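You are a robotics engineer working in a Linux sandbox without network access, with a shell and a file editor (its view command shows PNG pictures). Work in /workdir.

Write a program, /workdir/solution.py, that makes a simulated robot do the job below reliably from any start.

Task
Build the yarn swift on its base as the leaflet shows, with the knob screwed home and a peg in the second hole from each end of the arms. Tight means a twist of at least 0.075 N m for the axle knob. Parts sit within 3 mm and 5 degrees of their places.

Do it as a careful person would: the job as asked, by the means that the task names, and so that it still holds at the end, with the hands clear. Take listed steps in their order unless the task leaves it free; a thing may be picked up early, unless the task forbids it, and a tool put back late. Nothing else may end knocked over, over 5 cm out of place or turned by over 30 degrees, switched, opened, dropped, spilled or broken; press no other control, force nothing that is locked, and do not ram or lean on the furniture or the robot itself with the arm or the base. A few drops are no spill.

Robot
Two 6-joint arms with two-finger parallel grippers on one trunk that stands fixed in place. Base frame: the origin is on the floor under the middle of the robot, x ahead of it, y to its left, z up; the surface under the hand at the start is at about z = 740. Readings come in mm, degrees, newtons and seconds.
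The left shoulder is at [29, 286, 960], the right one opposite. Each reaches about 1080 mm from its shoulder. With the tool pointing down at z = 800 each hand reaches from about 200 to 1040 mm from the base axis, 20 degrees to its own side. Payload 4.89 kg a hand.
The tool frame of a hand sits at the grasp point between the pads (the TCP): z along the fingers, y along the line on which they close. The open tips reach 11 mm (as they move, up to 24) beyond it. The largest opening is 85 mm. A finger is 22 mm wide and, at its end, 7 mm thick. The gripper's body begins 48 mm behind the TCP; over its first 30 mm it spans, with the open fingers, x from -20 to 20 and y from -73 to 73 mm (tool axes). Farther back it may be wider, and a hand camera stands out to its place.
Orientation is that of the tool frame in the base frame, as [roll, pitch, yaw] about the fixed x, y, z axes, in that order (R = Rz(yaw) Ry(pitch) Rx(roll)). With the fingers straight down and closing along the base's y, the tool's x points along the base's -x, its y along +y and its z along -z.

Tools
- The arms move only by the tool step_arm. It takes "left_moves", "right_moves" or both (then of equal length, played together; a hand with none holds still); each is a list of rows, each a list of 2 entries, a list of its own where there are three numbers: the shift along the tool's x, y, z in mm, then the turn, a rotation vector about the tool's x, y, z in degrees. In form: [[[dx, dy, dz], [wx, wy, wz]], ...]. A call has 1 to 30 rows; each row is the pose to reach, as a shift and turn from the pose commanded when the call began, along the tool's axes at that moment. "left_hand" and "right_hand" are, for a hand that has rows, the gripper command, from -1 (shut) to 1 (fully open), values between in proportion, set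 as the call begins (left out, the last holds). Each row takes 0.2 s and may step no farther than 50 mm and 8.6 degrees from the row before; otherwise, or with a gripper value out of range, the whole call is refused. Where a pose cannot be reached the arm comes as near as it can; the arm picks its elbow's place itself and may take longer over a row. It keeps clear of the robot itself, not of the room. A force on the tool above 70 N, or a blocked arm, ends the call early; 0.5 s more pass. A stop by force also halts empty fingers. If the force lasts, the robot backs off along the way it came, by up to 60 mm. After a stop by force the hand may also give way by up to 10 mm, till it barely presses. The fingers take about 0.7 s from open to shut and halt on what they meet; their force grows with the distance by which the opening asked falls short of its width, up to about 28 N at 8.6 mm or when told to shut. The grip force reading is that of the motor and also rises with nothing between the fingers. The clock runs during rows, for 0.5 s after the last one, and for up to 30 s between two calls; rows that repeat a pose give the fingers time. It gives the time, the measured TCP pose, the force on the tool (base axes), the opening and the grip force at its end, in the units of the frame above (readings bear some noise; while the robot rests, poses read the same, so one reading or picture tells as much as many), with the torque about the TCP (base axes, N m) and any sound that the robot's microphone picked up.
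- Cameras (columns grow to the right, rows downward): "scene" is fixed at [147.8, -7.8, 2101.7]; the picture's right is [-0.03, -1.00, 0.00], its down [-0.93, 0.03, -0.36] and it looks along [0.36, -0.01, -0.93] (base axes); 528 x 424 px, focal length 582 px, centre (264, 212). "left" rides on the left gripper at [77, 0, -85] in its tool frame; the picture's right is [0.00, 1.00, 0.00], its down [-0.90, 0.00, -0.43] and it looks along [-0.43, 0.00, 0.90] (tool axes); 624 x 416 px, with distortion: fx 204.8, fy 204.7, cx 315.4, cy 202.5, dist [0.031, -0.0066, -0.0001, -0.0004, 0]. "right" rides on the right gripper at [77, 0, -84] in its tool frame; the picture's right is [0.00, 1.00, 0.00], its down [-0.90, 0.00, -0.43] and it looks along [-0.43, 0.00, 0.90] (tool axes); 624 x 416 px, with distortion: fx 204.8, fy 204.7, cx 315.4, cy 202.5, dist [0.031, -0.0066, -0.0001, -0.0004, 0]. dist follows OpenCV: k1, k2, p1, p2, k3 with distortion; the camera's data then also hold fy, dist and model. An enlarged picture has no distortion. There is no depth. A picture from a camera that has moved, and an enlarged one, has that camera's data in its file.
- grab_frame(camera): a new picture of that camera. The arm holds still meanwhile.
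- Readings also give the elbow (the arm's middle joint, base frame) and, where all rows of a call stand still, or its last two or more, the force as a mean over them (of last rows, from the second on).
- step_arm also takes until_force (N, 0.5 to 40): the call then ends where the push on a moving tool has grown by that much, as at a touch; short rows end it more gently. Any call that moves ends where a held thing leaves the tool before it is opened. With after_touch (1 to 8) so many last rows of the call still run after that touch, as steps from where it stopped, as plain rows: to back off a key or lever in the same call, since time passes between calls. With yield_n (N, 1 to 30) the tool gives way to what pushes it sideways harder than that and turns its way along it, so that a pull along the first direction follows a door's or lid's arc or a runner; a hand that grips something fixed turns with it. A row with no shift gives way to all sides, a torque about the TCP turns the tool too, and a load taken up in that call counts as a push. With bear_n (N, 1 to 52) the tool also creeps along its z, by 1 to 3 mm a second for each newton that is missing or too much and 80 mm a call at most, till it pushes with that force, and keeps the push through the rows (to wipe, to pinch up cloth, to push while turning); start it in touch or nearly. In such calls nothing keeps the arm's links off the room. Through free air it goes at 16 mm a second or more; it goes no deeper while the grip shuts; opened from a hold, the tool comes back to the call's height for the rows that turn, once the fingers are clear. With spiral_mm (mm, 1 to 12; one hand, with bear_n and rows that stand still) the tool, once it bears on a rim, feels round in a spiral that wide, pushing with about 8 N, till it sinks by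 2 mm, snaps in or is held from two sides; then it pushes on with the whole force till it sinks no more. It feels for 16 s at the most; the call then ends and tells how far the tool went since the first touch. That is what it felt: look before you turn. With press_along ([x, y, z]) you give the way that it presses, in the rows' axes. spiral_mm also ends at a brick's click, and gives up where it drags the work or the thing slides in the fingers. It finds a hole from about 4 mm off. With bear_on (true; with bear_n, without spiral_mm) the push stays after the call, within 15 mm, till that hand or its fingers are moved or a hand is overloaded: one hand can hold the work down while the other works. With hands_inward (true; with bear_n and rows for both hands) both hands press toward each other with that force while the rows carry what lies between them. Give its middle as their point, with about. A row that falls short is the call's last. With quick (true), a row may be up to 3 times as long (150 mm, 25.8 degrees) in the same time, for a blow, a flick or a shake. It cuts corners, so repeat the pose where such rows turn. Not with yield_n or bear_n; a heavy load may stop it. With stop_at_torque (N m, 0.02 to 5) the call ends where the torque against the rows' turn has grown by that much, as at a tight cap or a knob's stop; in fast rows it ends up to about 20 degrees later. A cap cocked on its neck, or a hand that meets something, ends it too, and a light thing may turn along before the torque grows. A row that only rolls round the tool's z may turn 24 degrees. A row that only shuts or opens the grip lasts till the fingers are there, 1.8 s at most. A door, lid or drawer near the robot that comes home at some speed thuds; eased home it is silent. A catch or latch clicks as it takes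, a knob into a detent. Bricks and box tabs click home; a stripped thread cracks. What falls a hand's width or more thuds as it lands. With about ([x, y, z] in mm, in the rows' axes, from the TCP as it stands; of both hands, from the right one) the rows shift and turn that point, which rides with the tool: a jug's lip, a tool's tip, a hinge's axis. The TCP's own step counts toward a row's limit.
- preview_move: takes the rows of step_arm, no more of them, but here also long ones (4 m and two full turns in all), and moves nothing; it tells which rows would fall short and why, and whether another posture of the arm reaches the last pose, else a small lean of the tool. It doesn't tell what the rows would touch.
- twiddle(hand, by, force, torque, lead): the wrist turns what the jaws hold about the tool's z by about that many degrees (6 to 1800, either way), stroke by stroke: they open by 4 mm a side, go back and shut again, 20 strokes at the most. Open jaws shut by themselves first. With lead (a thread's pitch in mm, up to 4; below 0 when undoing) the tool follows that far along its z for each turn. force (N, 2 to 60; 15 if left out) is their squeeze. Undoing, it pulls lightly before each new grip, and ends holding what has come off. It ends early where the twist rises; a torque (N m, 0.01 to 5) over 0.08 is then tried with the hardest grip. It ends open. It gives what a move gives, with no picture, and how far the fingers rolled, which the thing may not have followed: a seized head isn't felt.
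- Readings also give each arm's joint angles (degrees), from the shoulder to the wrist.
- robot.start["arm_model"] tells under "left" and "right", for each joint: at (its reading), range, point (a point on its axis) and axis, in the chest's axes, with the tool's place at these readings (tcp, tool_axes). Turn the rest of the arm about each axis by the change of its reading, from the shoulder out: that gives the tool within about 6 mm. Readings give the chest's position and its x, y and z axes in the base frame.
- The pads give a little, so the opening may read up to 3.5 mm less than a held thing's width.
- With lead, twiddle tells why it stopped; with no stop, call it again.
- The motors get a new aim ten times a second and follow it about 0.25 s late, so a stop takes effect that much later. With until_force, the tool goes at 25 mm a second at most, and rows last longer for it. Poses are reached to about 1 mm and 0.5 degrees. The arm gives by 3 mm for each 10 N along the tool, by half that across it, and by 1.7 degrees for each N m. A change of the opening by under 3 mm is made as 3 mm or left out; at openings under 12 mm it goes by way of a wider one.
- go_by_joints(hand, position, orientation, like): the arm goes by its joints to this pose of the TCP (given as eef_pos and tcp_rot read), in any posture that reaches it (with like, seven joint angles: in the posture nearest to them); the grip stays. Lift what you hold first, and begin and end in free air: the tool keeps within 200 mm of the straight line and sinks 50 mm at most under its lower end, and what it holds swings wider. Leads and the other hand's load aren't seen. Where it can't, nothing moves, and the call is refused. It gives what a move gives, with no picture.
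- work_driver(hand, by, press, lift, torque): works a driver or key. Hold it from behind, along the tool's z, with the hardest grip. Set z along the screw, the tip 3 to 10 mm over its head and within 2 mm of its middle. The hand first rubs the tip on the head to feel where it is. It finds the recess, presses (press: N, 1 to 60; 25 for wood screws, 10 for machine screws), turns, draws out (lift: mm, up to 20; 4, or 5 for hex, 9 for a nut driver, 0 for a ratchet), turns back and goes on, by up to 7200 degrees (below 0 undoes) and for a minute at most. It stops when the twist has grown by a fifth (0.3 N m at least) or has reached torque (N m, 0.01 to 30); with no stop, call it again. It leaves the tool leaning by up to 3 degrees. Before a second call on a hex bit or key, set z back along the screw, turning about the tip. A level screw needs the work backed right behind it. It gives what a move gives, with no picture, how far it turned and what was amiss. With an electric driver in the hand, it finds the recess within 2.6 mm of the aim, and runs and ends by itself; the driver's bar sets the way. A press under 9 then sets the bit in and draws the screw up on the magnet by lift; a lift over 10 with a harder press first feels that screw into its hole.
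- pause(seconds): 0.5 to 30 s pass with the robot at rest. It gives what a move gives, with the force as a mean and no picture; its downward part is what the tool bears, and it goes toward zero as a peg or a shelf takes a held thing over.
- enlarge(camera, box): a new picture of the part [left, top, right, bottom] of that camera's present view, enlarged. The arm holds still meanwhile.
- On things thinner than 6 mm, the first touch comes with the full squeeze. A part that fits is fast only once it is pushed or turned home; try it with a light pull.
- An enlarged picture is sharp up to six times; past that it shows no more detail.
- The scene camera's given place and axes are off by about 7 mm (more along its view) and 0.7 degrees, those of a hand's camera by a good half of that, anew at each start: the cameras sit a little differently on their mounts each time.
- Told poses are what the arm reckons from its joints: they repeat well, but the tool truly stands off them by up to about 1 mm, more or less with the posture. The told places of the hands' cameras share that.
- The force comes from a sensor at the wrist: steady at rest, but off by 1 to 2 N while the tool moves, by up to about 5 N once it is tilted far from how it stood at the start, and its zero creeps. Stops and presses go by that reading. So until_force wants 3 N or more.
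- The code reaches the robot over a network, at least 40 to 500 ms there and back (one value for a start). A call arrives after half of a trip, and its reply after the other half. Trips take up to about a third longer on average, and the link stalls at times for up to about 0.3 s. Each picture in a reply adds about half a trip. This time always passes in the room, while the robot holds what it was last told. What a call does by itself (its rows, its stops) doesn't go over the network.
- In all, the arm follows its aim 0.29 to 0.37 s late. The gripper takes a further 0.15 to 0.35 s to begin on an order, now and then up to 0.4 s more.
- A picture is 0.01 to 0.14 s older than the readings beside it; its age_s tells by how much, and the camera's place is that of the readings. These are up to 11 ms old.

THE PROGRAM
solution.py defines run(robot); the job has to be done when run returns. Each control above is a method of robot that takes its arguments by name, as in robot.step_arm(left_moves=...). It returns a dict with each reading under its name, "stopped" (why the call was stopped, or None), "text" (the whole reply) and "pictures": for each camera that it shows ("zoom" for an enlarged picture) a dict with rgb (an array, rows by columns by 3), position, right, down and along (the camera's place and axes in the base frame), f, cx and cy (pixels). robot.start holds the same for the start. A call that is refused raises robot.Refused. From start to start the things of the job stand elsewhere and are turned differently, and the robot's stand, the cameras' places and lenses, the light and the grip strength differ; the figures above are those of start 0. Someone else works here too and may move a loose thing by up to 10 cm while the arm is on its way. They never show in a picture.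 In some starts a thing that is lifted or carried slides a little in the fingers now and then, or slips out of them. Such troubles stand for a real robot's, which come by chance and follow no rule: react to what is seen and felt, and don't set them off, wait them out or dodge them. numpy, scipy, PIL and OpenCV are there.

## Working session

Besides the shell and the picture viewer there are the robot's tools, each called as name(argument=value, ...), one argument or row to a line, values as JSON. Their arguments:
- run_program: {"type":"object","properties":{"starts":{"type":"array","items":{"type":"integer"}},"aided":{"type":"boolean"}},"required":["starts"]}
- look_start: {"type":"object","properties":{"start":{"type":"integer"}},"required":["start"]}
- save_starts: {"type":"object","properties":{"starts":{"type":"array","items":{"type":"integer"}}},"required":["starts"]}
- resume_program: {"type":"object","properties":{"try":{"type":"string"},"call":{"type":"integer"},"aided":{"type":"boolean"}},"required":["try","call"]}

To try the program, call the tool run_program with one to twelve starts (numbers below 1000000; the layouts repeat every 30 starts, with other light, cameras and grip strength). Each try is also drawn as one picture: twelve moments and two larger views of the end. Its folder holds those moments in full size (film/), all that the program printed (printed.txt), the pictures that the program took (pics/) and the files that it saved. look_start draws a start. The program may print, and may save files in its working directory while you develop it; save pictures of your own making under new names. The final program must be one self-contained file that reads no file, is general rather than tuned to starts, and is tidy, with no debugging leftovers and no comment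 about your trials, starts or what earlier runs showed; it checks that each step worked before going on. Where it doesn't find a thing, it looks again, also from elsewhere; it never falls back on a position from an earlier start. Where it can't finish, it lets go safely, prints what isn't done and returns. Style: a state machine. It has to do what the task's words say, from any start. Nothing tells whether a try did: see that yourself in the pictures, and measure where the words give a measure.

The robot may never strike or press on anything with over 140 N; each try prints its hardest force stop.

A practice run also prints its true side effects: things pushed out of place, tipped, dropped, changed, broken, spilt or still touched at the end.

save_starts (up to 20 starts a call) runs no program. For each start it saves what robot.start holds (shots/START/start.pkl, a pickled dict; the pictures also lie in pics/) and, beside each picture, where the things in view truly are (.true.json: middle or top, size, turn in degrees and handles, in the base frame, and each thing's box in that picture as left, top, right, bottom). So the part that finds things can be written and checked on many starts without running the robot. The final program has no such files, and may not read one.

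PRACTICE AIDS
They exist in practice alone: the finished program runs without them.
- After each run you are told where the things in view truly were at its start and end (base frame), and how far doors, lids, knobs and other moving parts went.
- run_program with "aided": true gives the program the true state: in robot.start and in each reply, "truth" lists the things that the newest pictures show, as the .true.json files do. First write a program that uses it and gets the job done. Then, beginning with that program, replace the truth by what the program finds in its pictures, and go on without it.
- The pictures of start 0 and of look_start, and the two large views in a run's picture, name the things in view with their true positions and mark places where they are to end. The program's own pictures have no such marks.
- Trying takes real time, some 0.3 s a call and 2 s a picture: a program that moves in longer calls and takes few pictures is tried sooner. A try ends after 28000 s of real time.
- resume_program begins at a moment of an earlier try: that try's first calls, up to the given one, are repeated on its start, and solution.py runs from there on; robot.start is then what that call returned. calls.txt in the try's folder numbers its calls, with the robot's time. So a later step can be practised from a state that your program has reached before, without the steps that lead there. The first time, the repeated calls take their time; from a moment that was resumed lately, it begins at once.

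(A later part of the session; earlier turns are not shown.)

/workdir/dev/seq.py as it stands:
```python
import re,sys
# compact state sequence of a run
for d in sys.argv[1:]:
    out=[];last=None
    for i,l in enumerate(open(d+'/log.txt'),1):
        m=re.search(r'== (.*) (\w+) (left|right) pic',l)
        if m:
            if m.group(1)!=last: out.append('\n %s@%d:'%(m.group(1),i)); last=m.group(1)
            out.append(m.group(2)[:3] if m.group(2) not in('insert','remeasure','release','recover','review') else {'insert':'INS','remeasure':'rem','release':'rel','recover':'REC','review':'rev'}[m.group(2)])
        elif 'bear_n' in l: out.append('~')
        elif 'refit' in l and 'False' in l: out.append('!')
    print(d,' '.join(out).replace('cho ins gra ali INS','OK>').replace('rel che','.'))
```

```bash
cd /workdir && sed -n 300,470p runs/026_start95/log.txt | cut -c1-260
```

```text
[618 1528s] == peg 2 search left pic 231
[623 1566s]   suspects peg  TRUTH [([773.0, -237.0, 807.0], -81.0, 0), ([842.0, -84.0, 747.0], -143.0, 90), ([793.0, 91.0, 858.0], -73.0, 0), ([791.0, -296.0, 775.0], -175.0, 90)]
[627 1577s]   suspects peg  TRUTH [([773.0, -237.0, 807.0], -81.0, 0), ([842.0, -84.0, 747.0], -143.0, 90), ([793.0, 91.0, 858.0], -73.0, 0), ([791.0, -296.0, 775.0], -175.0, 90)]
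[631 1588s]   suspects peg [842.08 -84.06 747.18] y-54.0 ax[-33.7  46.3]v; [835.29 -81.78 758.92] y125.4 ax[-33.6  46.4]; [472.2  154.13 746.56] y-7.4 ax[-0.8 57.3]v; [471.43 245.58 745.53] y90.2 ax[-0.  57.3] TRUTH [([773.0, -237.0, 807.0], -81.0, 0), ([842.0
[635 1598s]   refit peg True s0.65 n195 [0.65, 0.64, 0.65, 0.65, 0.5, 0.65, 0.49, 0.64, 0.45, 0.43, 0.39, 0.38, 0.65, 0.64, 0.53, 0.53, 0.48, 0.45, 0.49, 0.49] [841.78 -83.96 747.7 ] y36.4 ax[-34.3  45.9]v d [-0.3   0.11  0.52] T[-0.2  0.   0.7] y-143.0 t90
[635 1598s] == peg 2 choose right pic 239
[635 1598s] == peg 2 search right pic 239
[639 1602s]   suspects peg  TRUTH [([773.0, -237.0, 807.0], -81.0, 0), ([842.0, -84.0, 747.0], -143.0, 90), ([793.0, 91.0, 858.0], -73.0, 0), ([791.0, -296.0, 775.0], -175.0, 90)]
[643 1613s]   suspects peg  TRUTH [([773.0, -237.0, 807.0], -81.0, 0), ([842.0, -84.0, 747.0], -143.0, 90), ([793.0, 91.0, 858.0], -73.0, 0), ([791.0, -296.0, 775.0], -175.0, 90)]
[647 1622s]   suspects peg [834.48 -81.86 760.28] y125.5 ax[-33.7  46.4]; [471.88 243.63 746.3 ] y-90.2 ax[-0.1 57.3]v TRUTH [([773.0, -237.0, 807.0], -81.0, 0), ([842.0, -84.0, 747.0], -143.0, 90), ([793.0, 91.0, 858.0], -73.0, 0), ([791.0, -296.0, 775.0], -1
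[651 1632s]   refit peg True s0.65 n191 [0.62, 0.65, 0.65, 0.59, 0.64, 0.55, 0.65, 0.42, 0.54, 0.49, 0.38, 0.62, 0.65, 0.48, 0.46, 0.49, 0.49] [841.53 -84.03 747.79] y-53.9 ax[-34.3  45.9]v d [  7.05  -2.17 -12.49] T[-0.5 -0.   0.8] y-143.0 t90
[655 1637s]   refit peg False s0.43 n226 [0.41, 0.41, 0.41, 0.41, 0.4, 0.41, 0.1, 0.39, 0.4, 0.38, 0.39, 0.41, 0.41, 0.41, 0.42, 0.4, 0.41, 0.43, 0.43] [470.83 262.09 744.13] y177.1 ax[ -0.  -57.3]v d [-1.05 18.46 -2.17] T[-322.2  171.1 -113.9] y-73.0 t0
[659 1643s]   suspects peg [ 352.66 -367.53  752.36] y89.7 ax[ -1.1 -57.3]v TRUTH [([773.0, -237.0, 807.0], -81.0, 0), ([842.0, -84.0, 747.0], -143.0, 90), ([793.0, 91.0, 858.0], -73.0, 0), ([791.0, -296.0, 775.0], -175.0, 90)]
[663 1653s]   refit peg True s0.58 n126 [0.56, 0.57, 0.57, 0.56, 0.51, 0.51, 0.58, 0.58, 0.53, 0.52, 0.56, 0.57, 0.55, 0.55, 0.53, 0.53, 0.53, 0.52] [ 352.48 -351.29  751.78] y90.2 ax[  0.1 -57.3]v d [-0.17 16.25 -0.58] T[-420.5 -114.3  -55.2] y-81.0 t0
[663 1653s] == peg 2 choose right pic 253
[663 1653s] == peg 2 inspect right pic 253
[667 1660s]   refit peg True s0.77 n226 [0.77, 0.77, 0.34, 0.23, 0.31, 0.25] [ 773.48 -237.77  807.99] y-1.3 ax[0. 0.] d [-0.6  -0.15  0.34] T[ 0.5 -0.8  1. ] y-81.0 t0
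[667 1660s]   plan right peg [ 773.48 -237.77  807.99] y-1.3 ax[0. 0.] grip 0
[667 1660s] == peg 2 grasp right pic 255
[669 1662s]   refit peg True s0.83 n113  [ 773.32 -237.74  807.97] y-1.3 ax[0. 0.] d [-0.17  0.03 -0.02] T[ 0.3 -0.7  1. ] y-81.0 t0
[670 1665s]   . step_arm {'until_force': 7} [774.1, -237.9, 862.5] F [-1.2, 0.5, 1.0] T [-0.07, -0.18, 0.03] op 31.9  
[674 1671s]   hold s0.79/0.79 [ 0.6  -0.17 54.45] d [-0.19 -0.17 -0.08] [-0.34 -0.12 -0.  ] alt [-0.14 -0.18 -0.17] [-0.38 -0.15 -0.01] T[ 0.5 -0.2  0.4] y-81.0 t0
[674 1671s] == peg 2 align right pic 257
[678 1676s]   refit arm True s0.72 n499  [701.88  -1.39 810.04] y135.2 ax[ 0.1 -0.1] d [-0.28 -0.26  0.04] T[-0.1 -0.4  1. ] y-45.0 t0
[680 1678s]   hold s0.75/0.75 [ 0.57 -0.16 54.49] d [-0.03  0.01  0.03] [-0.08 -0.01 -0.  ] alt [-0.02  0.01  0.02] [-0.1  -0.01 -0.  ] T[-0.1 -0.6  1.1] y-64.0 t0
[681 1680s]   settle x1 goal [794.58 -92.3  933.5 ] miss [ 0.12  0.1  -0.1 ] [-0.02 -0.01  0.2 ] slack/roll [90.61 -4.01]
[681 1680s] == peg 2 insert right pic 260
[682 1683s]   . step_arm {'until_force': 5} [795.1, -92.2, 908.1] F [-0.6, 0.1, 3.5] T [-0.07, -0.13, 0.03] op 14.0  
[682 1683s] == peg 2 release right pic 260
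[685 1688s] == peg 2 check right pic 260
[689 1692s]   refit peg True s0.81 n226 [0.81, 0.81] [794.41 -92.88 859.4 ] y-0.5 ax[ 0. -0.] d [0.29 0.12 1.38] T[0.4 0.1 1.4] y-62.0 t0
[689 1692s] == peg 3 choose right pic 262
[689 1692s] == peg 3 inspect right pic 262
[693 1700s]   refit peg False s0.30 n250 [0.3, 0.29, 0.3, 0.3, 0.26, 0.21, 0.25, 0.26, 0.25, 0.24, 0.3, 0.29, 0.25, 0.25, 0.24, 0.25, 0.27, 0.23] [ 351.91 -354.38  755.55] y-11.8 ax[ -0.6 -57.1] d [-0.57 -3.09  3.77] T[-439.1  -58.4  -19.4] y-175.0 t90
[693 1700s] == peg 3 search right pic 264
[697 1705s]   suspects peg [ 333.97 -734.29  755.92] y94.0 ax[  4.1 -57.2]v TRUTH [([794.0, -93.0, 858.0], -62.0, 0), ([842.0, -84.0, 747.0], -143.0, 90), ([793.0, 92.0, 858.0], -74.0, 0), ([791.0, -296.0, 775.0], -175.0, 90)]
[701 1716s]   refit peg False s0.29 n273 [0.28, 0.28, 0.29, 0.29, 0.27, 0.27, 0.27, 0.25, 0.29, 0.29, 0.28, 0.28, 0.26, 0.25, 0.26, 0.26, 0.24] [ 332.89 -732.14  760.22] y-168.6 ax[  4.7 -57.1] d [-1.08  2.15  4.3 ] T[-458.1 -436.1  -14.8] y-175.0 t90
[705 1721s]   suspects peg [ 351.77 -367.84  751.35] y-89.8 ax[-0.3 57.3]v TRUTH [([794.0, -93.0, 858.0], -62.0, 0), ([842.0, -84.0, 747.0], -143.0, 90), ([793.0, 92.0, 858.0], -74.0, 0), ([791.0, -296.0, 775.0], -175.0, 90)]
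[709 1731s]   refit peg True s0.60 n122 [0.57, 0.57, 0.58, 0.58, 0.59, 0.58, 0.56, 0.55, 0.56, 0.56, 0.57, 0.57, 0.58, 0.59, 0.54, 0.56, 0.6, 0.6] [ 351.58 -351.29  752.01] y90.5 ax[  0.1 -57.3]v d [-0.19 16.55  0.67] T[-439.4  -55.3  -23. ] y-175.0 t90
[709 1731s] == peg 3 choose right pic 272
[709 1731s] == peg 3 inspect right pic 272
[713 1738s]   refit peg False s0.29 n249 [0.29, 0.29, 0.29, 0.29, 0.25, 0.21, 0.26, 0.25, 0.25, 0.24, 0.29, 0.29, 0.24, 0.24, 0.23, 0.25, 0.24, 0.27] [ 350.98 -354.17  756.01] y-168.6 ax[ -0.8 -57.1] d [-0.6  -2.88  4.  ] T[-440.   -58.2  -19. ] y-175.0 t90
[713 1738s] == peg 3 search right pic 274
[717 1744s]   suspects peg  TRUTH [([794.0, -93.0, 858.0], -62.0, 0), ([842.0, -84.0, 747.0], -143.0, 90), ([793.0, 92.0, 858.0], -74.0, 0), ([791.0, -296.0, 775.0], -175.0, 90)]
[721 1754s]   suspects peg  TRUTH [([794.0, -93.0, 858.0], -62.0, 0), ([842.0, -84.0, 747.0], -143.0, 90), ([793.0, 92.0, 858.0], -74.0, 0), ([791.0, -296.0, 775.0], -175.0, 90)]
[725 1766s]   suspects peg [ 435.77 -872.46  743.28] y89.9 ax[ -0.4 -57.3]v TRUTH [([794.0, -93.0, 858.0], -62.0, 0), ([842.0, -84.0, 747.0], -143.0, 90), ([793.0, 92.0, 858.0], -74.0, 0), ([791.0, -296.0, 775.0], -175.0, 90)]
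[729 1776s]   refit peg False s0.52 n274 [0.51, 0.45, 0.51, 0.51, 0.36, 0.48, 0.5, 0.43, 0.4, 0.4, 0.51, 0.45, 0.44, 0.42, 0.52, 0.43, 0.44, 0.41] [ 434.5  -887.64  737.3 ] y70.8 ax[ -0.6 -57.2]v d [ -1.28 -15.18  -5.98] T[-356.5 -591.6  -37.7] y-175.0 t90
[733 1781s]   suspects peg  TRUTH [([794.0, -93.0, 858.0], -62.0, 0), ([842.0, -84.0, 747.0], -143.0, 90), ([793.0, 92.0, 858.0], -74.0, 0), ([791.0, -296.0, 775.0], -175.0, 90)]
[737 1792s]   suspects peg  TRUTH [([794.0, -93.0, 858.0], -62.0, 0), ([842.0, -84.0, 747.0], -143.0, 90), ([793.0, 92.0, 858.0], -74.0, 0), ([791.0, -296.0, 775.0], -175.0, 90)]
[741 1804s]   suspects peg [ 540.59 -817.39  751.71] y167.0 ax[-19.3 -53.9]; [ 531.55 -844.36  752.3 ] y-108.2 ax[18.1 54.4]v TRUTH [([794.0, -93.0, 858.0], -62.0, 0), ([842.0, -84.0, 747.0], -143.0, 90), ([793.0, 92.0, 858.0], -74.0, 0), ([791.0, -296.0, 775.
[745 1814s]   refit peg False s0.37 n267 [0.37, 0.35, 0.34, 0.34, 0.36, 0.34, 0.31, 0.37, 0.33, 0.36, 0.35] [ 541.46 -818.93  752.39] y172.6 ax[-20.2 -53.4] d [ 0.87 -1.55  0.68] T[-249.5 -522.9  -22.6] y-175.0 t90
[749 1819s]   refit peg False s0.38 n233 [0.36, 0.36, 0.36, 0.36, 0.34, 0.38, 0.37, 0.37, 0.35, 0.35, 0.36, 0.36, 0.36, 0.36, 0.35, 0.34, 0.37, 0.37] [ 531.24 -846.03  752.88] y-84.3 ax[18.9 50.1]v d [-0.31 -1.67  0.58] T[-259.8 -550.   -22.1] y-175.0 t90
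[753 1826s]   suspects peg [792.94  91.5  806.72] y0.0 ax[-0. -0.]; [834.51 -81.52 760.48] y125.6 ax[-33.8  46.2]; [472.33 244.12 747.15] y90.1 ax[-0.  57.3] TRUTH [([794.0, -93.0, 858.0], -62.0, 0), ([842.0, -84.0, 747.0], -143.0, 90), ([793.0, 92.0, 858.0], 
[757 1836s]   refit peg True s0.83 n32 [0.79, 0.83, 0.33, 0.24, 0.43, 0.23] [792.36  91.47 806.72] y0.0 ax[-0.  0.] d [-0.59 -0.03 -0.  ] T[ -0.6  -0.5 -51.3] y-74.0 t0
[757 1836s] == peg 3 choose right pic 296
[757 1836s] == peg 3 inspect right pic 296
[761 1847s]   refit peg True s0.73 n213 [0.72, 0.72, 0.72, 0.73, 0.51, 0.72, 0.39, 0.41, 0.72, 0.5, 0.49, 0.54] [841.8  -84.19 748.13] y-53.2 ax[-34.3  45.9]v d [ 0.03 -0.23  0.43] T[-0.2 -0.2  1.1] y-143.0 t90
[761 1847s] == peg 3 choose right pic 298
[762 1864s] == peg 3 inspect left pic 298
[766 1871s]   refit peg True s0.62 n63 [0.62, 0.59, 0.3, 0.31, 0.3, 0.24] [791.45  92.35 806.71] y-0.0 ax[-0.6 -0.5] d [-0.91  0.88 -0.01] T[ -1.6   0.4 -51.3] y-74.0 t0
[766 1871s] == peg 3 choose left pic 300
[766 1871s] == peg 3 turn_arms left pic 300
[768 1904s]   refit arm True s0.62 n199  [701.16  -1.1  809.99] y135.3 ax[ 0.1 -0.1] d [-0.72  0.29 -0.05] T[-0.8 -0.1  1. ] y-45.0 t0
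[769 1908s]   . step_arm {'until_force': 7} [648.5, 51.6, 827.6] F [-0.9, -0.4, 1.8] T [0.08, -0.13, 0.01] op 50.4  
[772 1914s]   . step_arm {'until_force': 8} [630.8, 24.4, 827.8] F [0.2, 1.0, 3.8] T [-0.02, -0.07, 0.04] op 31.9  
[775 1919s] == peg 3 remeasure left pic 301
[779 1924s]   refit base True s0.62 n200 [0.17, 0.36, 0.29, 0.62, 0.61, 0.62, 0.2, 0.18, 0.21, 0.14] [700.68  -0.29 751.51] y90.3 ax[-0. -0.] d [-1.17  0.79 -0.78] T[-1.3  0.7 -0.5] y-90.0 t0
[779 1924s]   refit base True s0.64 n195  [700.71  -0.28 751.34] y90.3 ax[-0. -0.] d [ 0.03  0.02 -0.17] T[-1.3  0.7 -0.7] y-90.0 t0
[779 1924s]   refit arm True s0.64 n890 [0.64, 0.64, 0.64, 0.64, 0.24, 0.18, 0.16, 0.16, 0.13, 0.15] [700.11  -0.61 809.82] y-110.5 ax[-0.2  0.1]v d [-0.53 -0.52  1.18] T[-0.9  0.4  0.8] y69.0 t180
[779 1924s]   refit arm True s0.64 n899  [700.1   -0.54 809.92] y-110.5 ax[-0.2  0.1]v d [-0.01  0.07  0.1 ] T[-0.9  0.5  0.9] y69.0 t180
[779 1924s]   refit arm True s0.59 n677 [0.59, 0.59, 0.59, 0.59, 0.26, 0.26, 0.16, 0.16, 0.14, 0.17] [699.9   -0.34 809.02] y160.4 ax[0.4 0.5] d [-0.19  0.24 -0.01] T[-1.1  0.7  0. ] y69.0 t180
[779 1924s]   refit arm True s0.59 n670  [699.89  -0.34 809.13] y160.4 ax[0.3 0.5] d [-0.01  0.    0.11] T[-1.1  0.7  0.1] y69.0 t180
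[779 1924s] == peg 3 choose left pic 303
[779 1924s] == peg 3 inspect left pic 303
[783 1933s]   refit peg False s0.14 n154 [0.1, 0.09, 0.09, 0.08, 0.07, 0.14] [792.9   91.96 806.84] y-1.7 ax[-16.7 -10.4] d [ 1.45 -0.4   0.13] T[ 45.9 -29.  -51.2] y-51.0 t0
[783 1933s] == peg 3 search left pic 305
[787 1938s]   suspects peg [838.72 -85.89 806.61] y-0.0 ax[-0. -0.]; [823.23 -44.57 806.59] y0.1 ax[-0. -0.] TRUTH [([824.0, -45.0, 858.0], -37.0, 0), ([842.0, -84.0, 747.0], -143.0, 90), ([747.0, 121.0, 858.0], -51.0, 0), ([791.0, -296.0, 775.0], -175.0, 90)]
[791 1948s]   refit peg False s0.53 n69 [0.47, 0.45, 0.53, 0.31, 0.45, 0.14, 0.19] [838.82 -89.31 805.22] y0.5 ax[  5.2 -14.6] d [ 0.1  -3.42 -1.39] T[-3.2 -5.3 58.2] y-143.0 t90
[795 1952s]   refit peg False s0.48 n64 [0.48, 0.48, 0.31, 0.2, 0.27, 0.19] [822.55 -43.82 813.  ] y-0.1 ax[ 0. -0.] d [-0.68  0.75  6.41] T[ -1.4   1.2 -45. ] y-37.0 t0
[800 1964s]   suspects peg [823.52 -44.01 805.95] y-0.0 ax[0. 0.] TRUTH [([824.0, -45.0, 858.0], -37.0, 0), ([842.0, -84.0, 747.0], -143.0, 90), ([747.0, 121.0, 858.0], -51.0, 0), ([791.0, -296.0, 775.0], -175.0, 90)]
[804 1974s]   refit peg True s0.75 n40 [0.77, 0.75, 0.28, 0.46, 0.24, 0.24] [824.14 -44.59 807.09] y-0.0 ax[ 0.  -0.1] d [ 0.62 -0.58  1.14] T[  0.1   0.4 -50.9] y-37.0 t0
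[804 1974s] == peg 3 choose right pic 315
[804 1974s] == peg 3 inspect right pic 315
[808 1987s]   refit peg True s0.45 n64 [0.44, 0.45, 0.22, 0.33, 0.29, 0.32] [823.83 -45.73 803.85] y-0.0 ax[0.1 0. ] d [-0.31 -1.14 -3.24] T[ -0.2  -0.7 -54.2] y-37.0 t0
[808 1987s] == peg 3 choose right pic 317
[808 1987s] == peg 3 inspect right pic 317
[813 2019s]   refit peg True s0.66 n216 [0.65, 0.65, 0.64, 0.66, 0.6, 0.64, 0.66, 0.65, 0.44, 0.44, 0.44, 0.44, 0.65, 0.65, 0.55, 0.55, 0.49, 0.48, 0.61, 0.61] [841.41 -83.67 747.82] y-143.2 ax[-34.2  46. ]v d [-0.39  0.52 -0.3 ] T[-0.6  0.3  0.8] y-143.0 t90
[813 2019s]   plan right peg [561.1  -62.39 755.02] y180.0 ax[-57.3   0. ] grip 3
[813 2019s]   plan right peg [841.41 -83.67 747.82] y-143.2 ax[-34.2  46. ]v grip 12
[813 2019s] == peg 3 grasp right pic 319
[816 2039s]   refit peg True s0.69 n126  [842.47 -83.86 747.84] y-143.3 ax[-34.2  46. ] d [ 1.06 -0.19  0.01] T[0.5 0.1 0.8] y-143.0 t90
[817 2042s]   . step_arm {'until_force': 7} [861.4, -109.5, 768.0] F [-1.3, 1.3, 0.7] T [-0.17, -0.2, 0.02] op 30.5  
[821 2048s]   hold s0.56/0.61 [-33.25  -0.49  21.92] d [-1.41 -0.49  1.7 ] [ 0.05  1.56 -0.04] alt [-1.41 -0.49  1.7 ] [ 0.05  1.56 -0.04] T[ 0.2  1.  -1.6] y-143.0 t90
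[821 2048s] == peg 3 set_down right pic 321
[823 2059s]   . step_arm {'until_force': 4} [595.2, -64.5, 766.5] F [-0.9, 0.8, 1.9] T [-0.06, -0.24, 0.02] op 13.7 stopped in row 11 (right hand): the force on the tool change 
[826 2064s] == peg 3 choose right pic 321
[826 2064s] == peg 3 inspect right pic 321
[830 2074s]   refit peg True s0.74 n245 [0.73, 0.73, 0.73, 0.74, 0.57, 0.73, 0.46, 0.44, 0.73, 0.56, 0.5, 0.58] [562.46 -62.62 747.81] y-90.0 ax[-57.3  -0.1] d [ 1.22 -0.45  1.98] T[0.5 0.4 0.8] y-90.0 t90
[830 2074s]   plan right peg [562.46 -62.62 747.81] y-90.0 ax[-57.3  -0.1] grip 5
[830 2074s] == peg 3 grasp right pic 323
[833 2082s]   refit peg True s0.81 n117  [560.95 -63.12 747.5 ] y-90.0 ax[-57.3  -0.1] d [-1.51 -0.5  -0.31] T[-1.1 -0.1  0.5] y-90.0 t90
[834 2086s]   . step_arm {'until_force': 7} [516.2, -63.0, 767.7] F [-1.5, 1.4, -2.0] T [-0.12, -0.29, -0.14] op 30.5  
[837 2090s]   . step_arm {} [516.1, -63.3, 809.3] F [-0.4, 1.9, -2.3] T [-0.17, -0.22, -0.19] op 0.0 stopped in row 6 (right hand): the held thing left the tool; 
[837 2090s] PRINT peg 3: the right hand was stopped: stopped in row 6 (right hand): the held thing left the tool; the commanded pose is now the measured one
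[837 2090s] == peg 3 recover right pic 324
[839 2095s] == peg 3 search right pic 324
[843 2100s]   suspects peg [560.56 -70.22 747.44] y-178.2 ax[-57.3  -1.7] TRUTH [([829.0, -30.0, 858.0], -25.0, 0), ([560.0, -70.0, 747.0], -88.0, 90), ([735.0, 127.0, 858.0], -50.0, 0), ([791.0, -296.0, 775.0], -175.0, 90)]
[847 2112s]   refit peg True s0.72 n261 [0.71, 0.71, 0.72, 0.72, 0.71, 0.71, 0.71, 0.71, 0.43, 0.43, 0.38, 0.38, 0.71, 0.71, 0.54, 0.54, 0.48, 0.48, 0.52, 0.51] [560.32 -70.1  747.85] y91.7 ax[-57.3  -1.6] d [-0.25  0.12  0.41] T[ 0.3 -0.1  0.8] y-88.0 t90
[847 2112s] == peg 3 choose right pic 328
[847 2112s] == peg 3 inspect right pic 328
[851 2121s]   refit peg True s0.74 n250 [0.74, 0.74, 0.75, 0.74, 0.42, 0.74, 0.45, 0.42, 0.74, 0.55, 0.49, 0.54] [560.32 -69.94 748.04] y91.5 ax[-57.3  -1.6]v d [-0.    0.16  0.19] T[0.3 0.1 1. ] y-88.0 t90
[851 2121s]   plan right peg [560.32 -69.94 748.04] y91.5 ax[-57.3  -1.6]v grip 5
[851 2121s] == peg 3 grasp right pic 330
[853 2126s]   refit peg True s0.80 n120  [559.14 -70.16 747.74] y91.7 ax[-57.3  -1.6] d [-1.18 -0.22 -0.3 ] T[-0.9 -0.2  0.7] y-88.0 t90
[854 2129s]   . step_arm {'until_force': 7} [515.2, -71.3, 767.9] F [-0.8, 2.2, -1.0] T [-0.21, -0.12, -0.21] op 31.9  
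[858 2135s]   hold s0.74/0.76 [-16.81  -0.16  45.24] d [-0.14 -0.16 -0.15] [-0.12  0.34 -0.13] alt [-1.69 -0.16  1.95] [-0.2   0.23 -0.28] T[-1.1 -1.1  0.4] y-89.0 t90
[858 2135s] == peg 3 align right pic 332
[863 2145s]   DROP peg 3 [647.9  92.6 939.5]
[863 2145s] PRINT peg 3: dropped
[863 2145s] == peg 3 recover right pic 333
[865 2148s] == peg 3 search right pic 333
[870 2160s]   suspects peg  TRUTH [([829.0, -30.0, 858.0], -25.0, 0), ([626.0, -112.0, 747.0], 106.0, 90), ([735.0, 127.0, 858.0], -50.0, 0), ([791.0, -296.0, 775.0], -175.0, 90)]
[875 2177s]   suspects peg  TRUTH [([829.0, -30.0, 858.0], -25.0, 0), ([626.0, -112.0, 747.0], 106.0, 90), ([735.0, 127.0, 858.0], -50.0, 0), ([791.0, -296.0, 775.0], -175.0, 90)]
[879 2188s]   suspects peg [830.86 -31.24 856.49] y1.0 ax[ 0. -0.]; [872.02 -43.65 810.18] y0.0 ax[ 0.7 -1.3]; [874.17 -44.28 825.88] y-17.8 ax[ 54.5 -15.7]; [ 626.23 -113.11  747.52] y16.1 ax[55.1 15.7] TRUTH [([829.0, -30.0, 858.0], -25.0, 0), ([626.0, -112.
[883 2199s]   refit peg True s0.77 n134 [0.76, 0.77, 0.2, 0.23, 0.58, 0.68] [829.46 -30.85 857.89] y2.0 ax[ 0.1 -0. ] d [-1.4   0.39  1.4 ] T[ 0.5 -0.8 -0.1] y-25.0 t0
[883 2199s] == peg 3 choose right pic 341
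[884 2210s] == peg 3 inspect left pic 341
[888 2218s]   refit peg True s0.75 n248 [0.77, 0.75, 0.19, 0.27, 0.22, 0.32] [827.24 -30.1  858.04] y11.7 ax[-0. -0.] d [-2.22  0.74  0.15] T[-1.8 -0.1  0. ] y-25.0 t0
[888 2218s]   plan left peg [827.24 -30.1  858.04] y11.7 ax[-0. -0.] grip 4
[888 2218s] == peg 3 grasp left pic 343
[890 2224s]   refit peg True s0.67 n134  [827.38 -30.31 857.78] y11.7 ax[ 0.1 -0.1] d [ 0.14 -0.21 -0.26] T[-1.6 -0.3 -0.2] y-25.0 t0
[891 2227s]   . step_arm {'until_force': 7} [830.7, -10.2, 901.7] F [1.1, -1.2, 1.6] T [0.28, 0.02, -0.11] op 31.9  
[895 2233s]   hold s0.61/0.62 [17.25 -0.09 45.68] d [ 0.6  -0.09  0.08] [-0.01  0.37  0.01] alt [ 1.55 -0.13  3.35] [-0.08 -2.02  0.12] T[-1.  -0.5 -0.2] y-25.0 t0
[895 2233s] == peg 3 align left pic 345
[899 2243s]   refit arm False s0.21 n517  [699.11  -2.15 809.  ] y160.6 ax[0.2 0.2] d [-0.78 -1.81 -0.13] T[-2.9 -3.2  0. ] y-14.0 t0
[899 2243s] == peg 3 remeasure left pic 347
[903 2248s]   refit base True s0.58 n188 [0.37, 0.38, 0.23, 0.58, 0.34, 0.58, 0.22, 0.2, 0.2, 0.15] [701.     1.13 751.51] y91.0 ax[-0.  -0.1] d [0.29 1.41 0.17] T[-1.   0.1 -0.5] y-89.0 t0
[903 2248s]   refit base True s0.58 n184  [700.94   1.13 751.58] y90.9 ax[-0.  -0.1] d [-0.06 -0.01  0.07] T[-1.1  0.1 -0.4] y-89.0 t0
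[903 2248s]   refit arm True s0.59 n863 [0.59, 0.59, 0.59, 0.27, 0.18, 0.59, 0.13, 0.2, 0.12, 0.18] [700.88   0.43 809.52] y-104.3 ax[-0.2  0.5]v d [ 0.54 -0.42 -0.64] T[-1.1 -0.6  0.5] y-14.0 t0
[903 2248s]   refit arm True s0.63 n796  [700.93   0.96 809.84] y-104.3 ax[-0.2  0.3]v d [0.06 0.53 0.32] T[-1.1 -0.   0.8] y-14.0 t0
[903 2248s]   refit arm True s0.60 n713 [0.6, 0.6, 0.6, 0.6, 0.18, 0.27, 0.17, 0.18, 0.13, 0.16] [701.03   1.23 810.22] y166.1 ax[0.1 0.7] d [0.9  0.24 0.84] T[-1.   0.2  1.2] y-14.0 t0
[903 2248s]   refit arm True s0.60 n712  [700.99   1.24 810.25] y166.1 ax[0.1 0.7] d [-0.04  0.01  0.03] T[-1.   0.2  1.2] y-14.0 t0
[903 2248s] == peg 3 align left pic 349
[907 2258s]   refit arm True s0.68 n472  [700.72   1.27 808.84] y166.2 ax[ 0. -0.] d [-0.26  0.02 -1.4 ] T[-1.3  0.3 -0.2] y-14.0 t0
[909 2260s]   hold s0.66/0.68 [17.3   0.34 46.19] d [0.05 0.43 0.51] [-0.15 -0.11  0.13] alt [ 0.43 -0.05  0.17] [-0.65 -0.87  0.71] T[-0.3  0.5  0.2] y54.0 t1
[912 2266s]   settle x3 goal [554.84  38.78 923.8 ] miss [-0.34  0.12  0.2 ] [ 0.04 -0.31  0.16] slack/roll [438.13  -5.96]
[912 2266s] == peg 3 insert left pic 352
[913 2268s]   . step_arm {'until_force': 5} [554.3, 38.8, 897.1] F [-2.0, -0.1, 3.3] T [0.12, 0.1, 0.07] op 14.0  
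[913 2268s] == peg 3 release left pic 352
[916 2273s] == peg 3 check left pic 352
[920 2279s]   refit peg True s0.79 n226 [0.8, 0.79] [574.45  31.88 858.58] y10.9 ax[ 0. -0.] d [-0.03 -0.42  0.56] T[-1.6 -0.1  0.6] y56.0 t0
[920 2279s] == peg 4 choose left pic 354
[921 2286s] == peg 4 inspect right pic 354
[925 2295s]   refit peg True s0.46 n50 [0.07, 0.12, 0.46, 0.04, 0.11, 0.17] [826.35 -41.4  802.52] y0.8 ax[-6.1 11.9] d [ 2.52  4.34 -1.33] T[  91.3 -167.4  -55.5] y-50.0 t0
[925 2295s] == peg 4 choose right pic 356
[925 2295s] == peg 4 turn_arms right pic 356
[928 2320s]   refit arm True s0.69 n193  [702.59   0.79 809.95] y-104.7 ax[-0.3  0.1]v d [ 1.65 -0.17  0.11] T[ 0.6 -0.2  1. ] y-14.0 t0
[929 2323s]   . step_arm {'until_force': 7} [684.1, -71.4, 826.6] F [-0.3, 0.6, 1.1] T [-0.07, -0.05, 0.03] op 50.4  
[932 2330s]   . step_arm {'until_force': 8} [716.2, -72.4, 826.9] F [-2.2, 0.3, 0.2] T [-0.13, -0.22, 0.08] op 31.9  
[935 2336s] == peg 4 remeasure right pic 357
[939 2342s]   refit base True s0.50 n204 [0.41, 0.31, 0.2, 0.5, 0.34, 0.5, 0.23, 0.18, 0.15, 0.17] [702.8    0.67 751.72] y91.4 ax[-0. -0.] d [ 1.85 -0.45  0.14] T[ 0.8 -0.3 -0.3] y-89.0 t0
[939 2342s]   refit base True s0.51 n205  [702.88   0.66 751.72] y91.3 ax[-0. -0.] d [ 0.08 -0.01  0.  ] T[ 0.9 -0.3 -0.3] y-89.0 t0
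[939 2342s]   refit arm True s0.71 n907 [0.71, 0.71, 0.71, 0.71, 0.2, 0.29, 0.18, 0.16, 0.15, 0.14] [702.13   0.28 809.94] y-78.8 ax[-0.3  0.1]v d [-2.38 -0.78 -0.16] T[ 0.1 -0.7  0.9] y10.0 t0
[939 2342s]   refit arm True s0.72 n888  [702.12   0.28 809.96] y-78.8 ax[-0.3  0.1]v d [-0.01 -0.    0.02] T[ 0.1 -0.7  1. ] y10.0 t0
[939 2342s]   refit arm True s0.62 n702 [0.62, 0.62, 0.62, 0.62, 0.5, 0.22, 0.19, 0.18, 0.16, 0.14] [702.22   0.55 810.17] y-170.2 ax[-0.1  1.1] d [-0.4  -0.15  1.18] T[ 0.2 -0.5  1.2] y10.0 t0
[939 2342s]   refit arm True s0.64 n680  [702.22   0.5  810.24] y-170.2 ax[-0.1  1.1] d [-0.   -0.04  0.07] T[ 0.2 -0.5  1.2] y10.0 t0
[939 2342s] == peg 4 choose right pic 359
[939 2342s] == peg 4 inspect right pic 359
[943 2354s]   refit peg False s0.08 n151 [0.08, 0.06, 0.05, 0.02, 0.02, 0.06] [827.46 -39.09 801.94] y0.8 ax[-5.7 13.7] d [ 1.11  2.3  -0.57] T[200.5  73.9  54.9] y106.0 t90
[943 2354s] == peg 4 search right pic 361
[947 2363s]   suspects peg [683.19 157.4  807.02] y-0.0 ax[0. 0.] TRUTH [([574.0, -21.0, 858.0], 80.0, 0), ([627.0, -113.0, 747.0], 106.0, 90), ([677.0, 128.0, 858.0], -23.0, 0), ([791.0, -296.0, 775.0], -175.0, 90)]
```

```bash
cd /workdir && sed -n 335,450p runs/026_start99/log.txt | sed 's/\[0\.[0-9]*, [0-9., ]*\] //' | cut -c1-230
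```

```text
[565 1361s] == peg 4 choose right pic 192
[565 1361s] == peg 4 inspect right pic 192
[569 1367s]   refit peg True s0.80 n225 [ 720.43 -202.46  807.97] y0.1 ax[-0.  0.] d [-0.82 -1.06  1.16] T[ 0.4 -0.5  1. ] y-88.0 t0
[569 1367s]   plan right peg [ 720.43 -202.46  807.97] y0.1 ax[-0.  0.] grip 0
[569 1367s] == peg 4 grasp right pic 194
[571 1369s]   refit peg True s0.80 n113  [ 720.57 -202.61  807.88] y0.1 ax[-0.  -0.1] d [ 0.14 -0.15 -0.09] T[ 0.6 -0.6  0.9] y-88.0 t0
[572 1372s]   . step_arm {'until_force': 7} [720.6, -202.4, 861.7] F [0.0, 1.6, -0.3] T [-0.23, 0.0, 0.0] op 30.4  
[576 1377s]   hold s0.79/0.80 [ 0.05 -0.74 54.06] d [-0.09 -0.74  0.14] [-0.31 -0.18 -0.  ] alt [-0.11 -0.75  0.19] [-0.35 -0.19 -0.  ] T[ 0.3 -0.2  0.6] y-88.0 t0
[576 1377s] == peg 4 align right pic 196
[582 1385s]   DROP peg 4 [547.8  34.5 948.9]
[582 1385s] PRINT peg 4: dropped
[582 1385s] == peg 4 recover right pic 197
[583 1387s] == peg 4 search right pic 197
[588 1398s]   suspects peg [543.46 112.43 759.85] y-81.1 ax[-3.6 55.7]v; [542.85 126.22 755.49] y-89.9 ax[  3.7 -55.7] TRUTH [([545.0, 113.0, 759.0], 52.0, 103), ([561.0, 143.0, 858.0], -71.0, 0), ([742.0, -43.0, 858.0], -57.0, 0)
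[592 1408s]   refit peg True s0.70 n230 [543.51 112.72 758.4 ] y-36.9 ax[-3.6 55.7]v d [ 0.05  0.28 -1.45] T[-1.5 -0.3 -0.6] y52.0 t103
[592 1408s] == peg 4 choose left pic 201
[592 1408s] == peg 4 inspect left pic 201
[596 1415s]   refit peg True s0.65 n161 [543.76 111.8  757.43] y-102.1 ax[-3.6 55.6]v d [ 0.25 -0.91 -0.97] T[-1.2 -1.2 -1.6] y52.0 t103
[596 1415s]   plan right peg [479.19  32.15 755.22] y90.0 ax[ 0.  57.3] grip 4
[596 1415s]   plan left peg [543.76 111.8  757.43] y-102.1 ax[-3.6 55.6]v grip 16
[596 1415s] == peg 4 grasp left pic 203
[598 1425s]   refit peg True s0.77 n123  [544.21 112.93 757.63] y-102.3 ax[-3.3 55.6]v d [0.45 1.12 0.2 ] T[-0.8 -0.1 -1.4] y52.0 t103
[599 1428s]   . step_arm {'until_force': 7} [531.5, 101.1, 774.5] F [-0.2, 0.6, -2.3] T [-0.1, -0.25, -0.03] op 22.7  
[603 1434s]   hold s0.57/0.60 [15.18 -0.32 20.28] d [ 0.57 -0.32  0.7 ] [0.   0.4  0.05] alt [ 1.19 -0.3  -0.36] [0.03 1.37 0.11] T[-0.3 -1.  -0.2] y52.0 t103
[603 1434s] == peg 4 set_down left pic 205
[605 1443s]   . step_arm {'until_force': 4} [478.2, 16.6, 766.5] F [0.1, -0.7, -0.8] T [0.06, -0.02, 0.03] op 13.6 stopped in row 11 (left hand): the force on the tool changed 
[608 1447s] == peg 4 choose left pic 205
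[608 1447s] == peg 4 inspect left pic 205
[612 1454s]   refit peg True s0.79 n243 [478.68  30.83 746.43] y-179.7 ax[-0.1 57.3]v d [-0.59 -0.84  0.26] T[-1.3 -0.2 -0.6] y0.0 t90
[612 1454s]   plan right peg [479.19   2.15 755.22] y90.0 ax[ 0.  57.3] grip 3
[612 1454s]   plan left peg [478.68  30.83 746.43] y-179.7 ax[-0.1 57.3]v grip 18
[612 1454s] == peg 4 grasp left pic 207
[614 1462s]   refit peg True s0.76 n124  [478.68  30.89 746.57] y-179.8 ax[-0.  57.3]v d [0.01 0.05 0.15] T[-1.3 -0.1 -0.4] y0.0 t90
[615 1464s]   . step_arm {'until_force': 7} [478.7, -0.8, 766.4] F [-0.1, -0.5, -1.5] T [0.04, -0.03, 0.03] op 32.3  
[619 1470s]   hold s0.74/0.79 [32.84 -0.26 18.97] d [ 1.05 -0.26 -0.79] [0.04 2.41 0.29] alt [ 1.05 -0.26 -0.79] [0.04 2.41 0.29] T[-0.9 -0.1  0.1] y0.0 t90
[619 1470s] == peg 4 set_down left pic 209
[621 1475s]   . step_arm {'until_force': 4} [472.5, -29.7, 766.8] F [0.3, -0.2, -0.9] T [0.02, -0.09, 0.05] op 14.1 stopped in row 11 (left hand): the force on the tool changed 
[624 1480s] == peg 4 choose left pic 209
[625 1485s] == peg 4 inspect right pic 209
[629 1492s]   refit peg False s0.28 n246 [476.3   21.35 746.03] y-179.5 ax[-0.1 57.3]v d [-3.18 19.02 -1.7 ] T[-13.7  20.3  -1. ] y0.0 t90
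[629 1492s] == peg 4 search right pic 211
[634 1503s]   suspects peg [765.1  133.47 857.85] y0.0 ax[-0. -0.]; [488.92   0.64 747.2 ] y89.9 ax[-0.1 57.3]; [797.56 146.07 831.43] y21.3 ax[53.4 20.8]; [783.3  140.42 826.78] y20.2 ax[52.8 20.9] TRUTH [([490.0, 1.0, 747.0], 0.
[638 1513s]   refit peg True s0.74 n119 [765.5  133.67 857.42] y0.0 ax[ 0.  -0.1] d [ 0.41  0.21 -0.43] T[-0.5 -0.3 -0.6] y-20.0 t0
[638 1513s] == peg 4 choose left pic 215
[638 1513s] == peg 4 inspect left pic 215
[642 1518s]   refit peg True s0.75 n234 [764.6  133.54 858.22] y0.3 ax[ 0.1 -0. ] d [-0.91 -0.14  0.8 ] T[-1.4 -0.5  0.2] y-20.0 t0
[642 1518s]   plan left peg [764.6  133.54 858.22] y0.3 ax[ 0.1 -0. ] grip 0
[642 1518s] == peg 4 grasp left pic 217
[644 1521s]   refit peg True s0.82 n58  [764.64 133.54 858.19] y0.3 ax[0.1 0. ] d [ 0.04 -0.   -0.02] T[-1.4 -0.5  0.2] y-20.0 t0
[645 1524s]   . step_arm {'until_force': 7} [764.9, 133.2, 912.7] F [0.0, -1.1, -1.0] T op 30.4  
[649 1529s]   hold s0.77/0.76 [ 0.44 -0.17 54.9 ] d [ 0.07 -0.17  0.29] [-0.36 -0.09 -0.  ] alt [-0.07 -0.18  0.56] [-0.4  -0.05 -0.  ] T[-1.6 -0.1  0.1] y-20.0 t1
[649 1529s] == peg 4 align left pic 219
[653 1536s]   refit arm False s0.15 n462  [653.36  50.22 810.38] y-135.3 ax[-0.2 -0.3]v d [1.   0.59 0.48] T[-7.6 -5.8  1.4] y-54.0 t0
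[653 1536s] == peg 4 remeasure left pic 221
[657 1540s]   refit base True s0.61 n270 [659.42  56.3  751.43] y83.1 ax[ 0. -0.] d [ 7.55  6.62 -0.55] T[-1.6  0.3 -0.6] y-97.0 t0
[657 1540s]   refit base True s0.64 n258  [659.45  56.29 751.37] y83.1 ax[ 0. -0.] d [ 0.03 -0.   -0.06] T[-1.5  0.3 -0.6] y-97.0 t0
[657 1540s]   refit arm True s0.76 n748 [660.    56.14 809.1 ] y-143.5 ax[-0. -0.]v d [ 0.07 -0.04 -0.19] T[-1.   0.1  0.1] y-54.0 t0
[657 1540s]   refit arm True s0.76 n739  [660.02  56.12 809.05] y-143.5 ax[-0. -0.]v d [ 0.02 -0.03 -0.06] T[-1.   0.1  0. ] y-54.0 t0
[657 1540s]   refit arm True s0.77 n636 [659.83  56.03 809.12] y126.2 ax[ 0.  -0.1] d [ 0.4  -0.2  -0.37] T[-1.2  0.   0.1] y-54.0 t0
[657 1540s]   refit arm True s0.76 n638  [659.84  56.02 809.1 ] y126.2 ax[ 0.  -0.1] d [ 0.   -0.   -0.02] T[-1.2  0.   0.1] y-54.0 t0
[657 1540s] == peg 4 align left pic 223
[661 1548s]   refit arm True s0.77 n504  [660.32  56.16 808.4 ] y-143.6 ax[-0.4  0.2]v d [ 0.3   0.05 -0.65] T[-0.7  0.2 -0.6] y-54.0 t0
[663 1550s]   hold s0.81/0.81 [ 0.44 -0.32 54.92] d [ 0.   -0.15  0.02] [ 0.16 -0.02  0.  ] alt [-0.02 -0.15  0.08] [ 0.18 -0.01 -0.  ] T[-0.8  0.4  0.5] y-20.0 t0
[666 1555s]   settle x3 goal [556.36 -20.83 934.13] miss [ 0.04 -0.17 -0.23] [-0.09 -0.03  0.12] slack/roll [226.03  -6.81]
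[666 1555s] == peg 4 insert left pic 226
[667 1557s]   . step_arm {'until_force': 5} [556.4, -21.3, 908.1] F [-1.2, -1.2, 1.3] T op 14.1  
[667 1557s] == peg 4 release left pic 226
[670 1562s] == peg 4 check left pic 226
[674 1566s]   refit peg True s0.81 n225 [555.79 -21.84 858.33] y2.6 ax[ 0. -0.] d [ 0.06 -0.79  0.11] T[-1.2  0.2  0.3] y-20.0 t0
[674 1566s] == yarn rest 1 choose left pic 228
[675 1575s] == yarn rest 1 inspect right pic 228
[679 1580s]   refit rest True s0.70 n374 [ 562.71 -347.34  755.48] y3.3 ax[-0.  0.] d [-0.1  -0.19  0.07] T[ 0.7 -0.3  0.5] y-96.0 t0
[679 1580s]   plan right rest [ 562.71 -347.34  755.48] y3.3 ax[-0.  0.] grip 2
[679 1580s] == yarn rest 1 grasp right pic 230
[681 1586s]   refit rest True s0.67 n173  [ 562.05 -347.38  755.53] y3.3 ax[-0.  0.] d [-0.66 -0.04  0.05] T[ 0.1 -0.4  0.5] y-96.0 t0
[682 1590s]   . step_arm {'until_force': 7} [569.9, -355.7, 775.9] F [3.7, 2.1, 1.2] T [-0.4, 0.27, 0.39] op 56.3  
[686 1595s]   hold s0.79/0.79 [-5.33 -0.93 23.09] d [-0.21 -0.93  0.19] [ 0.02 -0.08  0.  ] alt [-0.45 -0.94  0.59] [0.05 0.07 0.02] T[ 0.3 -0.2  0.6] y-96.0 t0
[686 1595s] == yarn rest 1 align right pic 232
[688 1600s]   . step_arm {'right_hand': 0.14823529411764702} [673.3, -4.1, 934.0] F [3.1, 2.0, 0.6] T [-0.36, 0.27, 0.35] op 48.8  ['heard: thud']
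[690 1603s]   DROP yarn rest 1 [673.3  -4.3 934.1]
[690 1603s] PRINT yarn rest 1: dropped
[690 1603s] == yarn rest 1 recover right pic 232
[692 1607s] == yarn rest 1 search right pic 232
[697 1619s]   suspects rest [649.38 -61.   771.11] y-0.2 ax[-0.  0.] TRUTH [([578.0, -237.0, 755.0], -88.0, 0), ([651.0, -61.0, 771.0], -118.0, 0), ([648.0, -210.0, 755.0], -8.0, 0), ([642.0, -338.0, 755.0], 31.0, 0)]
[701 1625s]   refit rest True s0.71 n380 [649.34 -60.88 771.11] y0.8 ax[-0.  0.] d [-0.03  0.13  0.  ] T[-1.7  0.1  0.1] y-118.0 t0
[701 1625s] == yarn rest 1 choose left pic 236
[702 1636s] == yarn rest 1 inspect right pic 236
[706 1642s]   refit rest True s0.77 n374 [ 579.03 -237.68  756.15] y-4.2 ax[-0.  0.] d [ 0.07 -0.54  0.99] T[ 1.  -0.7  1.1] y-88.0 t0
[706 1642s]   plan right rest [ 579.03 -237.68  756.15] y-4.2 ax[-0.  0.] grip 2
[706 1642s] == yarn rest 1 grasp right pic 238
[708 1647s]   refit rest True s0.70 n173  [ 579.02 -237.79  756.  ] y-4.2 ax[-0.  0.] d [-0.01 -0.11 -0.15] T[ 1.  -0.8  1. ] y-88.0 t0
[709 1650s]   . step_arm {'until_force': 7} [589.7, -236.0, 776.3] F [1.9, 1.2, 0.6] T [-0.18, 0.13, 0.04] op 56.0  
[713 1656s]   hold s0.78/0.78 [-6.04 -0.93 22.99] d [-0.36 -0.93  0.27] [ 0.03 -0.11  0.02] alt [-0.72 -0.94  0.85] [0.11 0.28 0.08] T[ 1.3 -0.2  0.6] y-88.0 t0
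[713 1656s] == yarn rest 1 align right pic 240
[717 1665s]   refit peg False s0.16 n165  [763.74 132.46 858.38] y-11.8 ax[-0.4  0.5] d [ 0.23 -0.74  0.19] T[179.7 -28.5   0.4] y-88.0 t0
[717 1665s] == yarn rest 1 remeasure right pic 242
[721 1673s]   refit base True s0.67 n192 [661.14  56.13 752.06] y83.2 ax[-0. -0.] d [ 1.69 -0.16  0.69] T[0.1 0.1 0.1] y-97.0 t0
[721 1673s]   refit base True s0.67 n194  [661.11  56.14 752.23] y83.2 ax[-0. -0.] d [-0.04  0.01  0.17] T[0.1 0.1 0.2] y-97.0 t0
[721 1673s]   refit arm True s0.68 n513 [661.69  56.14 810.04] y-143.2 ax[ 0.1 -0.1]v d [-0.28  0.13  0.78] T[0.7 0.1 1. ] y-54.0 t0
[721 1673s]   refit arm True s0.67 n516  [661.67  56.13 810.13] y-143.2 ax[ 0.1 -0.1]v d [-0.01 -0.01  0.09] T[0.7 0.1 1.1] y-54.0 t0
[721 1673s]   refit arm True s0.72 n851 [661.5   56.17 809.8 ] y126.4 ax[0.2 0.1] d [ 0.    0.29 -0.17] T[0.5 0.2 0.8] y-54.0 t0
[721 1673s]   refit arm True s0.72 n851  [661.5   56.17 809.79] y126.4 ax[0.3 0.1] d [ 0.01 -0.   -0.01] T[0.5 0.2 0.8] y-54.0 t0
[721 1673s] == yarn rest 1 align right pic 244
[725 1684s]   refit peg False s0.15 n170  [764.62 133.35 858.07] y-11.9 ax[-0.7 -0.2] d [-0.65  0.45 -0.99] T[180.6 -27.6   0.1] y-88.0 t0
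[725 1684s] == yarn rest 1 remeasure right pic 246
[729 1692s]   refit base True s0.67 n196 [661.09  56.06 752.26] y83.2 ax[-0. -0.] d [-0.02 -0.08  0.03] T[0.1 0.1 0.3] y-97.0 t0
[729 1692s]   refit base True s0.67 n197  [661.09  56.07 752.3 ] y83.2 ax[-0. -0.] d [0.   0.01 0.04] T[0.1 0.1 0.3] y-97.0 t0
[729 1692s]   refit arm True s0.70 n520 [661.63  56.09 810.34] y-143.2 ax[ 0.1 -0.1]v d [-0.03  0.04  0.14] T[0.6 0.1 1.3] y-54.0 t0
[729 1692s]   refit arm True s0.69 n522  [661.62  56.09 810.36] y-143.2 ax[ 0.1 -0.1]v d [-0.01 -0.    0.02] T[0.6 0.1 1.4] y-54.0 t0
[729 1692s]   refit arm True s0.72 n851 [661.45  56.12 809.86] y126.4 ax[0.2 0.1] d [-0.04  0.03 -0.01] T[0.4 0.1 0.9] y-54.0 t0
[729 1692s]   refit arm True s0.72 n850  [661.45  56.13 809.85] y126.4 ax[0.2 0.1] d [ 0.    0.01 -0.01] T[0.4 0.1 0.8] y-54.0 t0
[729 1692s] == yarn rest 1 align right pic 248
[733 1704s]   refit peg False s0.15 n171  [764.28 133.16 858.03] y-11.9 ax[-0.2  0.2] d [-0.97  0.33 -1.09] T[180.3 -27.8   0. ] y-88.0 t0
[733 1704s] == yarn rest 1 remeasure right pic 250
[737 1711s]   refit base True s0.67 n197 [661.12  55.97 752.12] y83.2 ax[-0. -0.] d [ 0.03 -0.1  -0.18] T[ 0.1 -0.   0.1] y-97.0 t0
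[737 1711s]   refit base True s0.67 n196  [661.12  55.95 752.08] y83.2 ax[-0. -0.] d [ 0.   -0.03 -0.04] T[ 0.1 -0.1  0.1] y-97.0 t0
```

```bash
cd /workdir && python dev/seq.py runs/026_start90 runs/026_start91 runs/026_start93 runs/026_start98 runs/026_start102 runs/026_start105 | cut -c1-400
```

```text
runs/026_start90 
 cross foot@1: sur tak cho ins gra ali REC sea OK> . 
 hub@41: cho ins gra REC sea cho ins gra ali REC sea OK> . 
 lower arm@86: cho ins gra ali REC sea OK> . 
 upper arm@118: cho ins gra ali REC sea OK> . 
 knob@151: cho ins gra REC sea cho ins gra REC sea cho ins gra ali REC sea cho ins gra ins gra ins gra set cho ins gra ins gra set cho ins gra REC rem cho ins ! sea cho ins cho pus sea cho ins gra set cho ins gra set cho ins gra REC sea cho giv
runs/026_start91 
 cross foot@1: sur tak cho ins gra ali REC sea OK> . 
 hub@41: cho ins gra ali REC sea OK> . 
 lower arm@74: cho ins gra ali REC sea OK> . 
 upper arm@106: cho ins gra ali REC sea OK> ~ . 
 knob@141: cho ins gra ali REC sea OK> scr ~ . 
 peg 1@179: rem cho ins gra ali REC sea OK> . 
 peg 2@218: cho ins gra ali REC sea OK> . 
 peg 3@251: cho ins cho ins cho tur rem cho ins gra set cho ins gra ali REC sea cho ins gra set OK> . 
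 peg 4@323: cho ins gra set REC ali set REC ali set REC set REC ali set REC ali set REC set REC ali set REC ali set REC set REC ali set REC ali set REC set REC ali set REC ali giv set
runs/026_start93 
 cross foot@1: sur tak cho ins gra ali REC sea OK> ~ . 
 hub@43: cho ins gra ali REC sea OK> ~ . 
 lower arm@77: cho ins gra ali REC sea cho ins gra han han ali INS . 
 upper arm@117: cho ins cho REC rem cho ins cho REC rem cho ins cho REC rem cho ins cho REC rem cho ins cho REC rem cho ins cho REC rem cho ins cho REC rem giv
runs/026_start98 
 cross foot@1: sur tak cho ins gra ali REC sea OK> . 
 hub@41: cho ins gra ali REC sea OK> ~ . 
 lower arm@80: cho ins gra ali REC sea OK> . 
 upper arm@112: cho ins gra ali REC sea OK> . 
 knob@145: cho ins gra ali REC sea OK> scr ~ . 
 peg 1@183: rem cho ins gra ali REC sea OK> . 
 peg 2@225: cho ins gra ali REC sea OK> . 
 peg 3@258: cho ins ! sea ! ! ! ! ! cho ins ! sea cho ins ! sea ! ! ! ! ! tak cho sea cho sea cho ins ! sea ! ! ! ! tak cho sea cho sea cho ins ! sea cho ins gra set cho REC rem cho ins gra ali REC sea cho ins cho ins ! sea ! giv
runs/026_start102 
 cross foot@1: sur tak cho ins gra ali REC sea OK> . 
 hub@41: cho ins gra ali REC sea OK> . 
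 lower arm@73: cho ins gra ali REC sea OK> . 
 upper arm@105: cho ins gra ali REC sea OK> . 
 knob@138: cho ins gra ali REC sea OK> scr ~ . 
 peg 1@176: rem cho ins gra ali REC sea OK> . 
 peg 2@215: cho ins gra ali REC sea OK> . 
 peg 3@248: cho ins gra ali REC sea OK> . 
 peg 4@280: cho ins gra set cho ins cho REC rem cho ins cho REC rem cho ins cho REC rem cho ins cho REC rem cho ins cho REC rem cho ins cho REC rem cho ins giv
runs/026_start105 
 cross foot@1: sur tak cho ins gra ali REC sea OK> . 
 hub@41: cho ins gra ali REC sea OK> ~ . 
 lower arm@75: cho ins gra ali REC sea OK> . 
 upper arm@107: cho ins gra ali REC sea OK> ~ . 
 knob@142: cho ins gra set cho ins gra ali REC sea OK> scr ~ . 
 peg 1@191: rem cho ins gra ali REC sea ! ! ! ! ! ! tak cho sea ! ! ! ! tak cho sea ! ! ! ! giv
```

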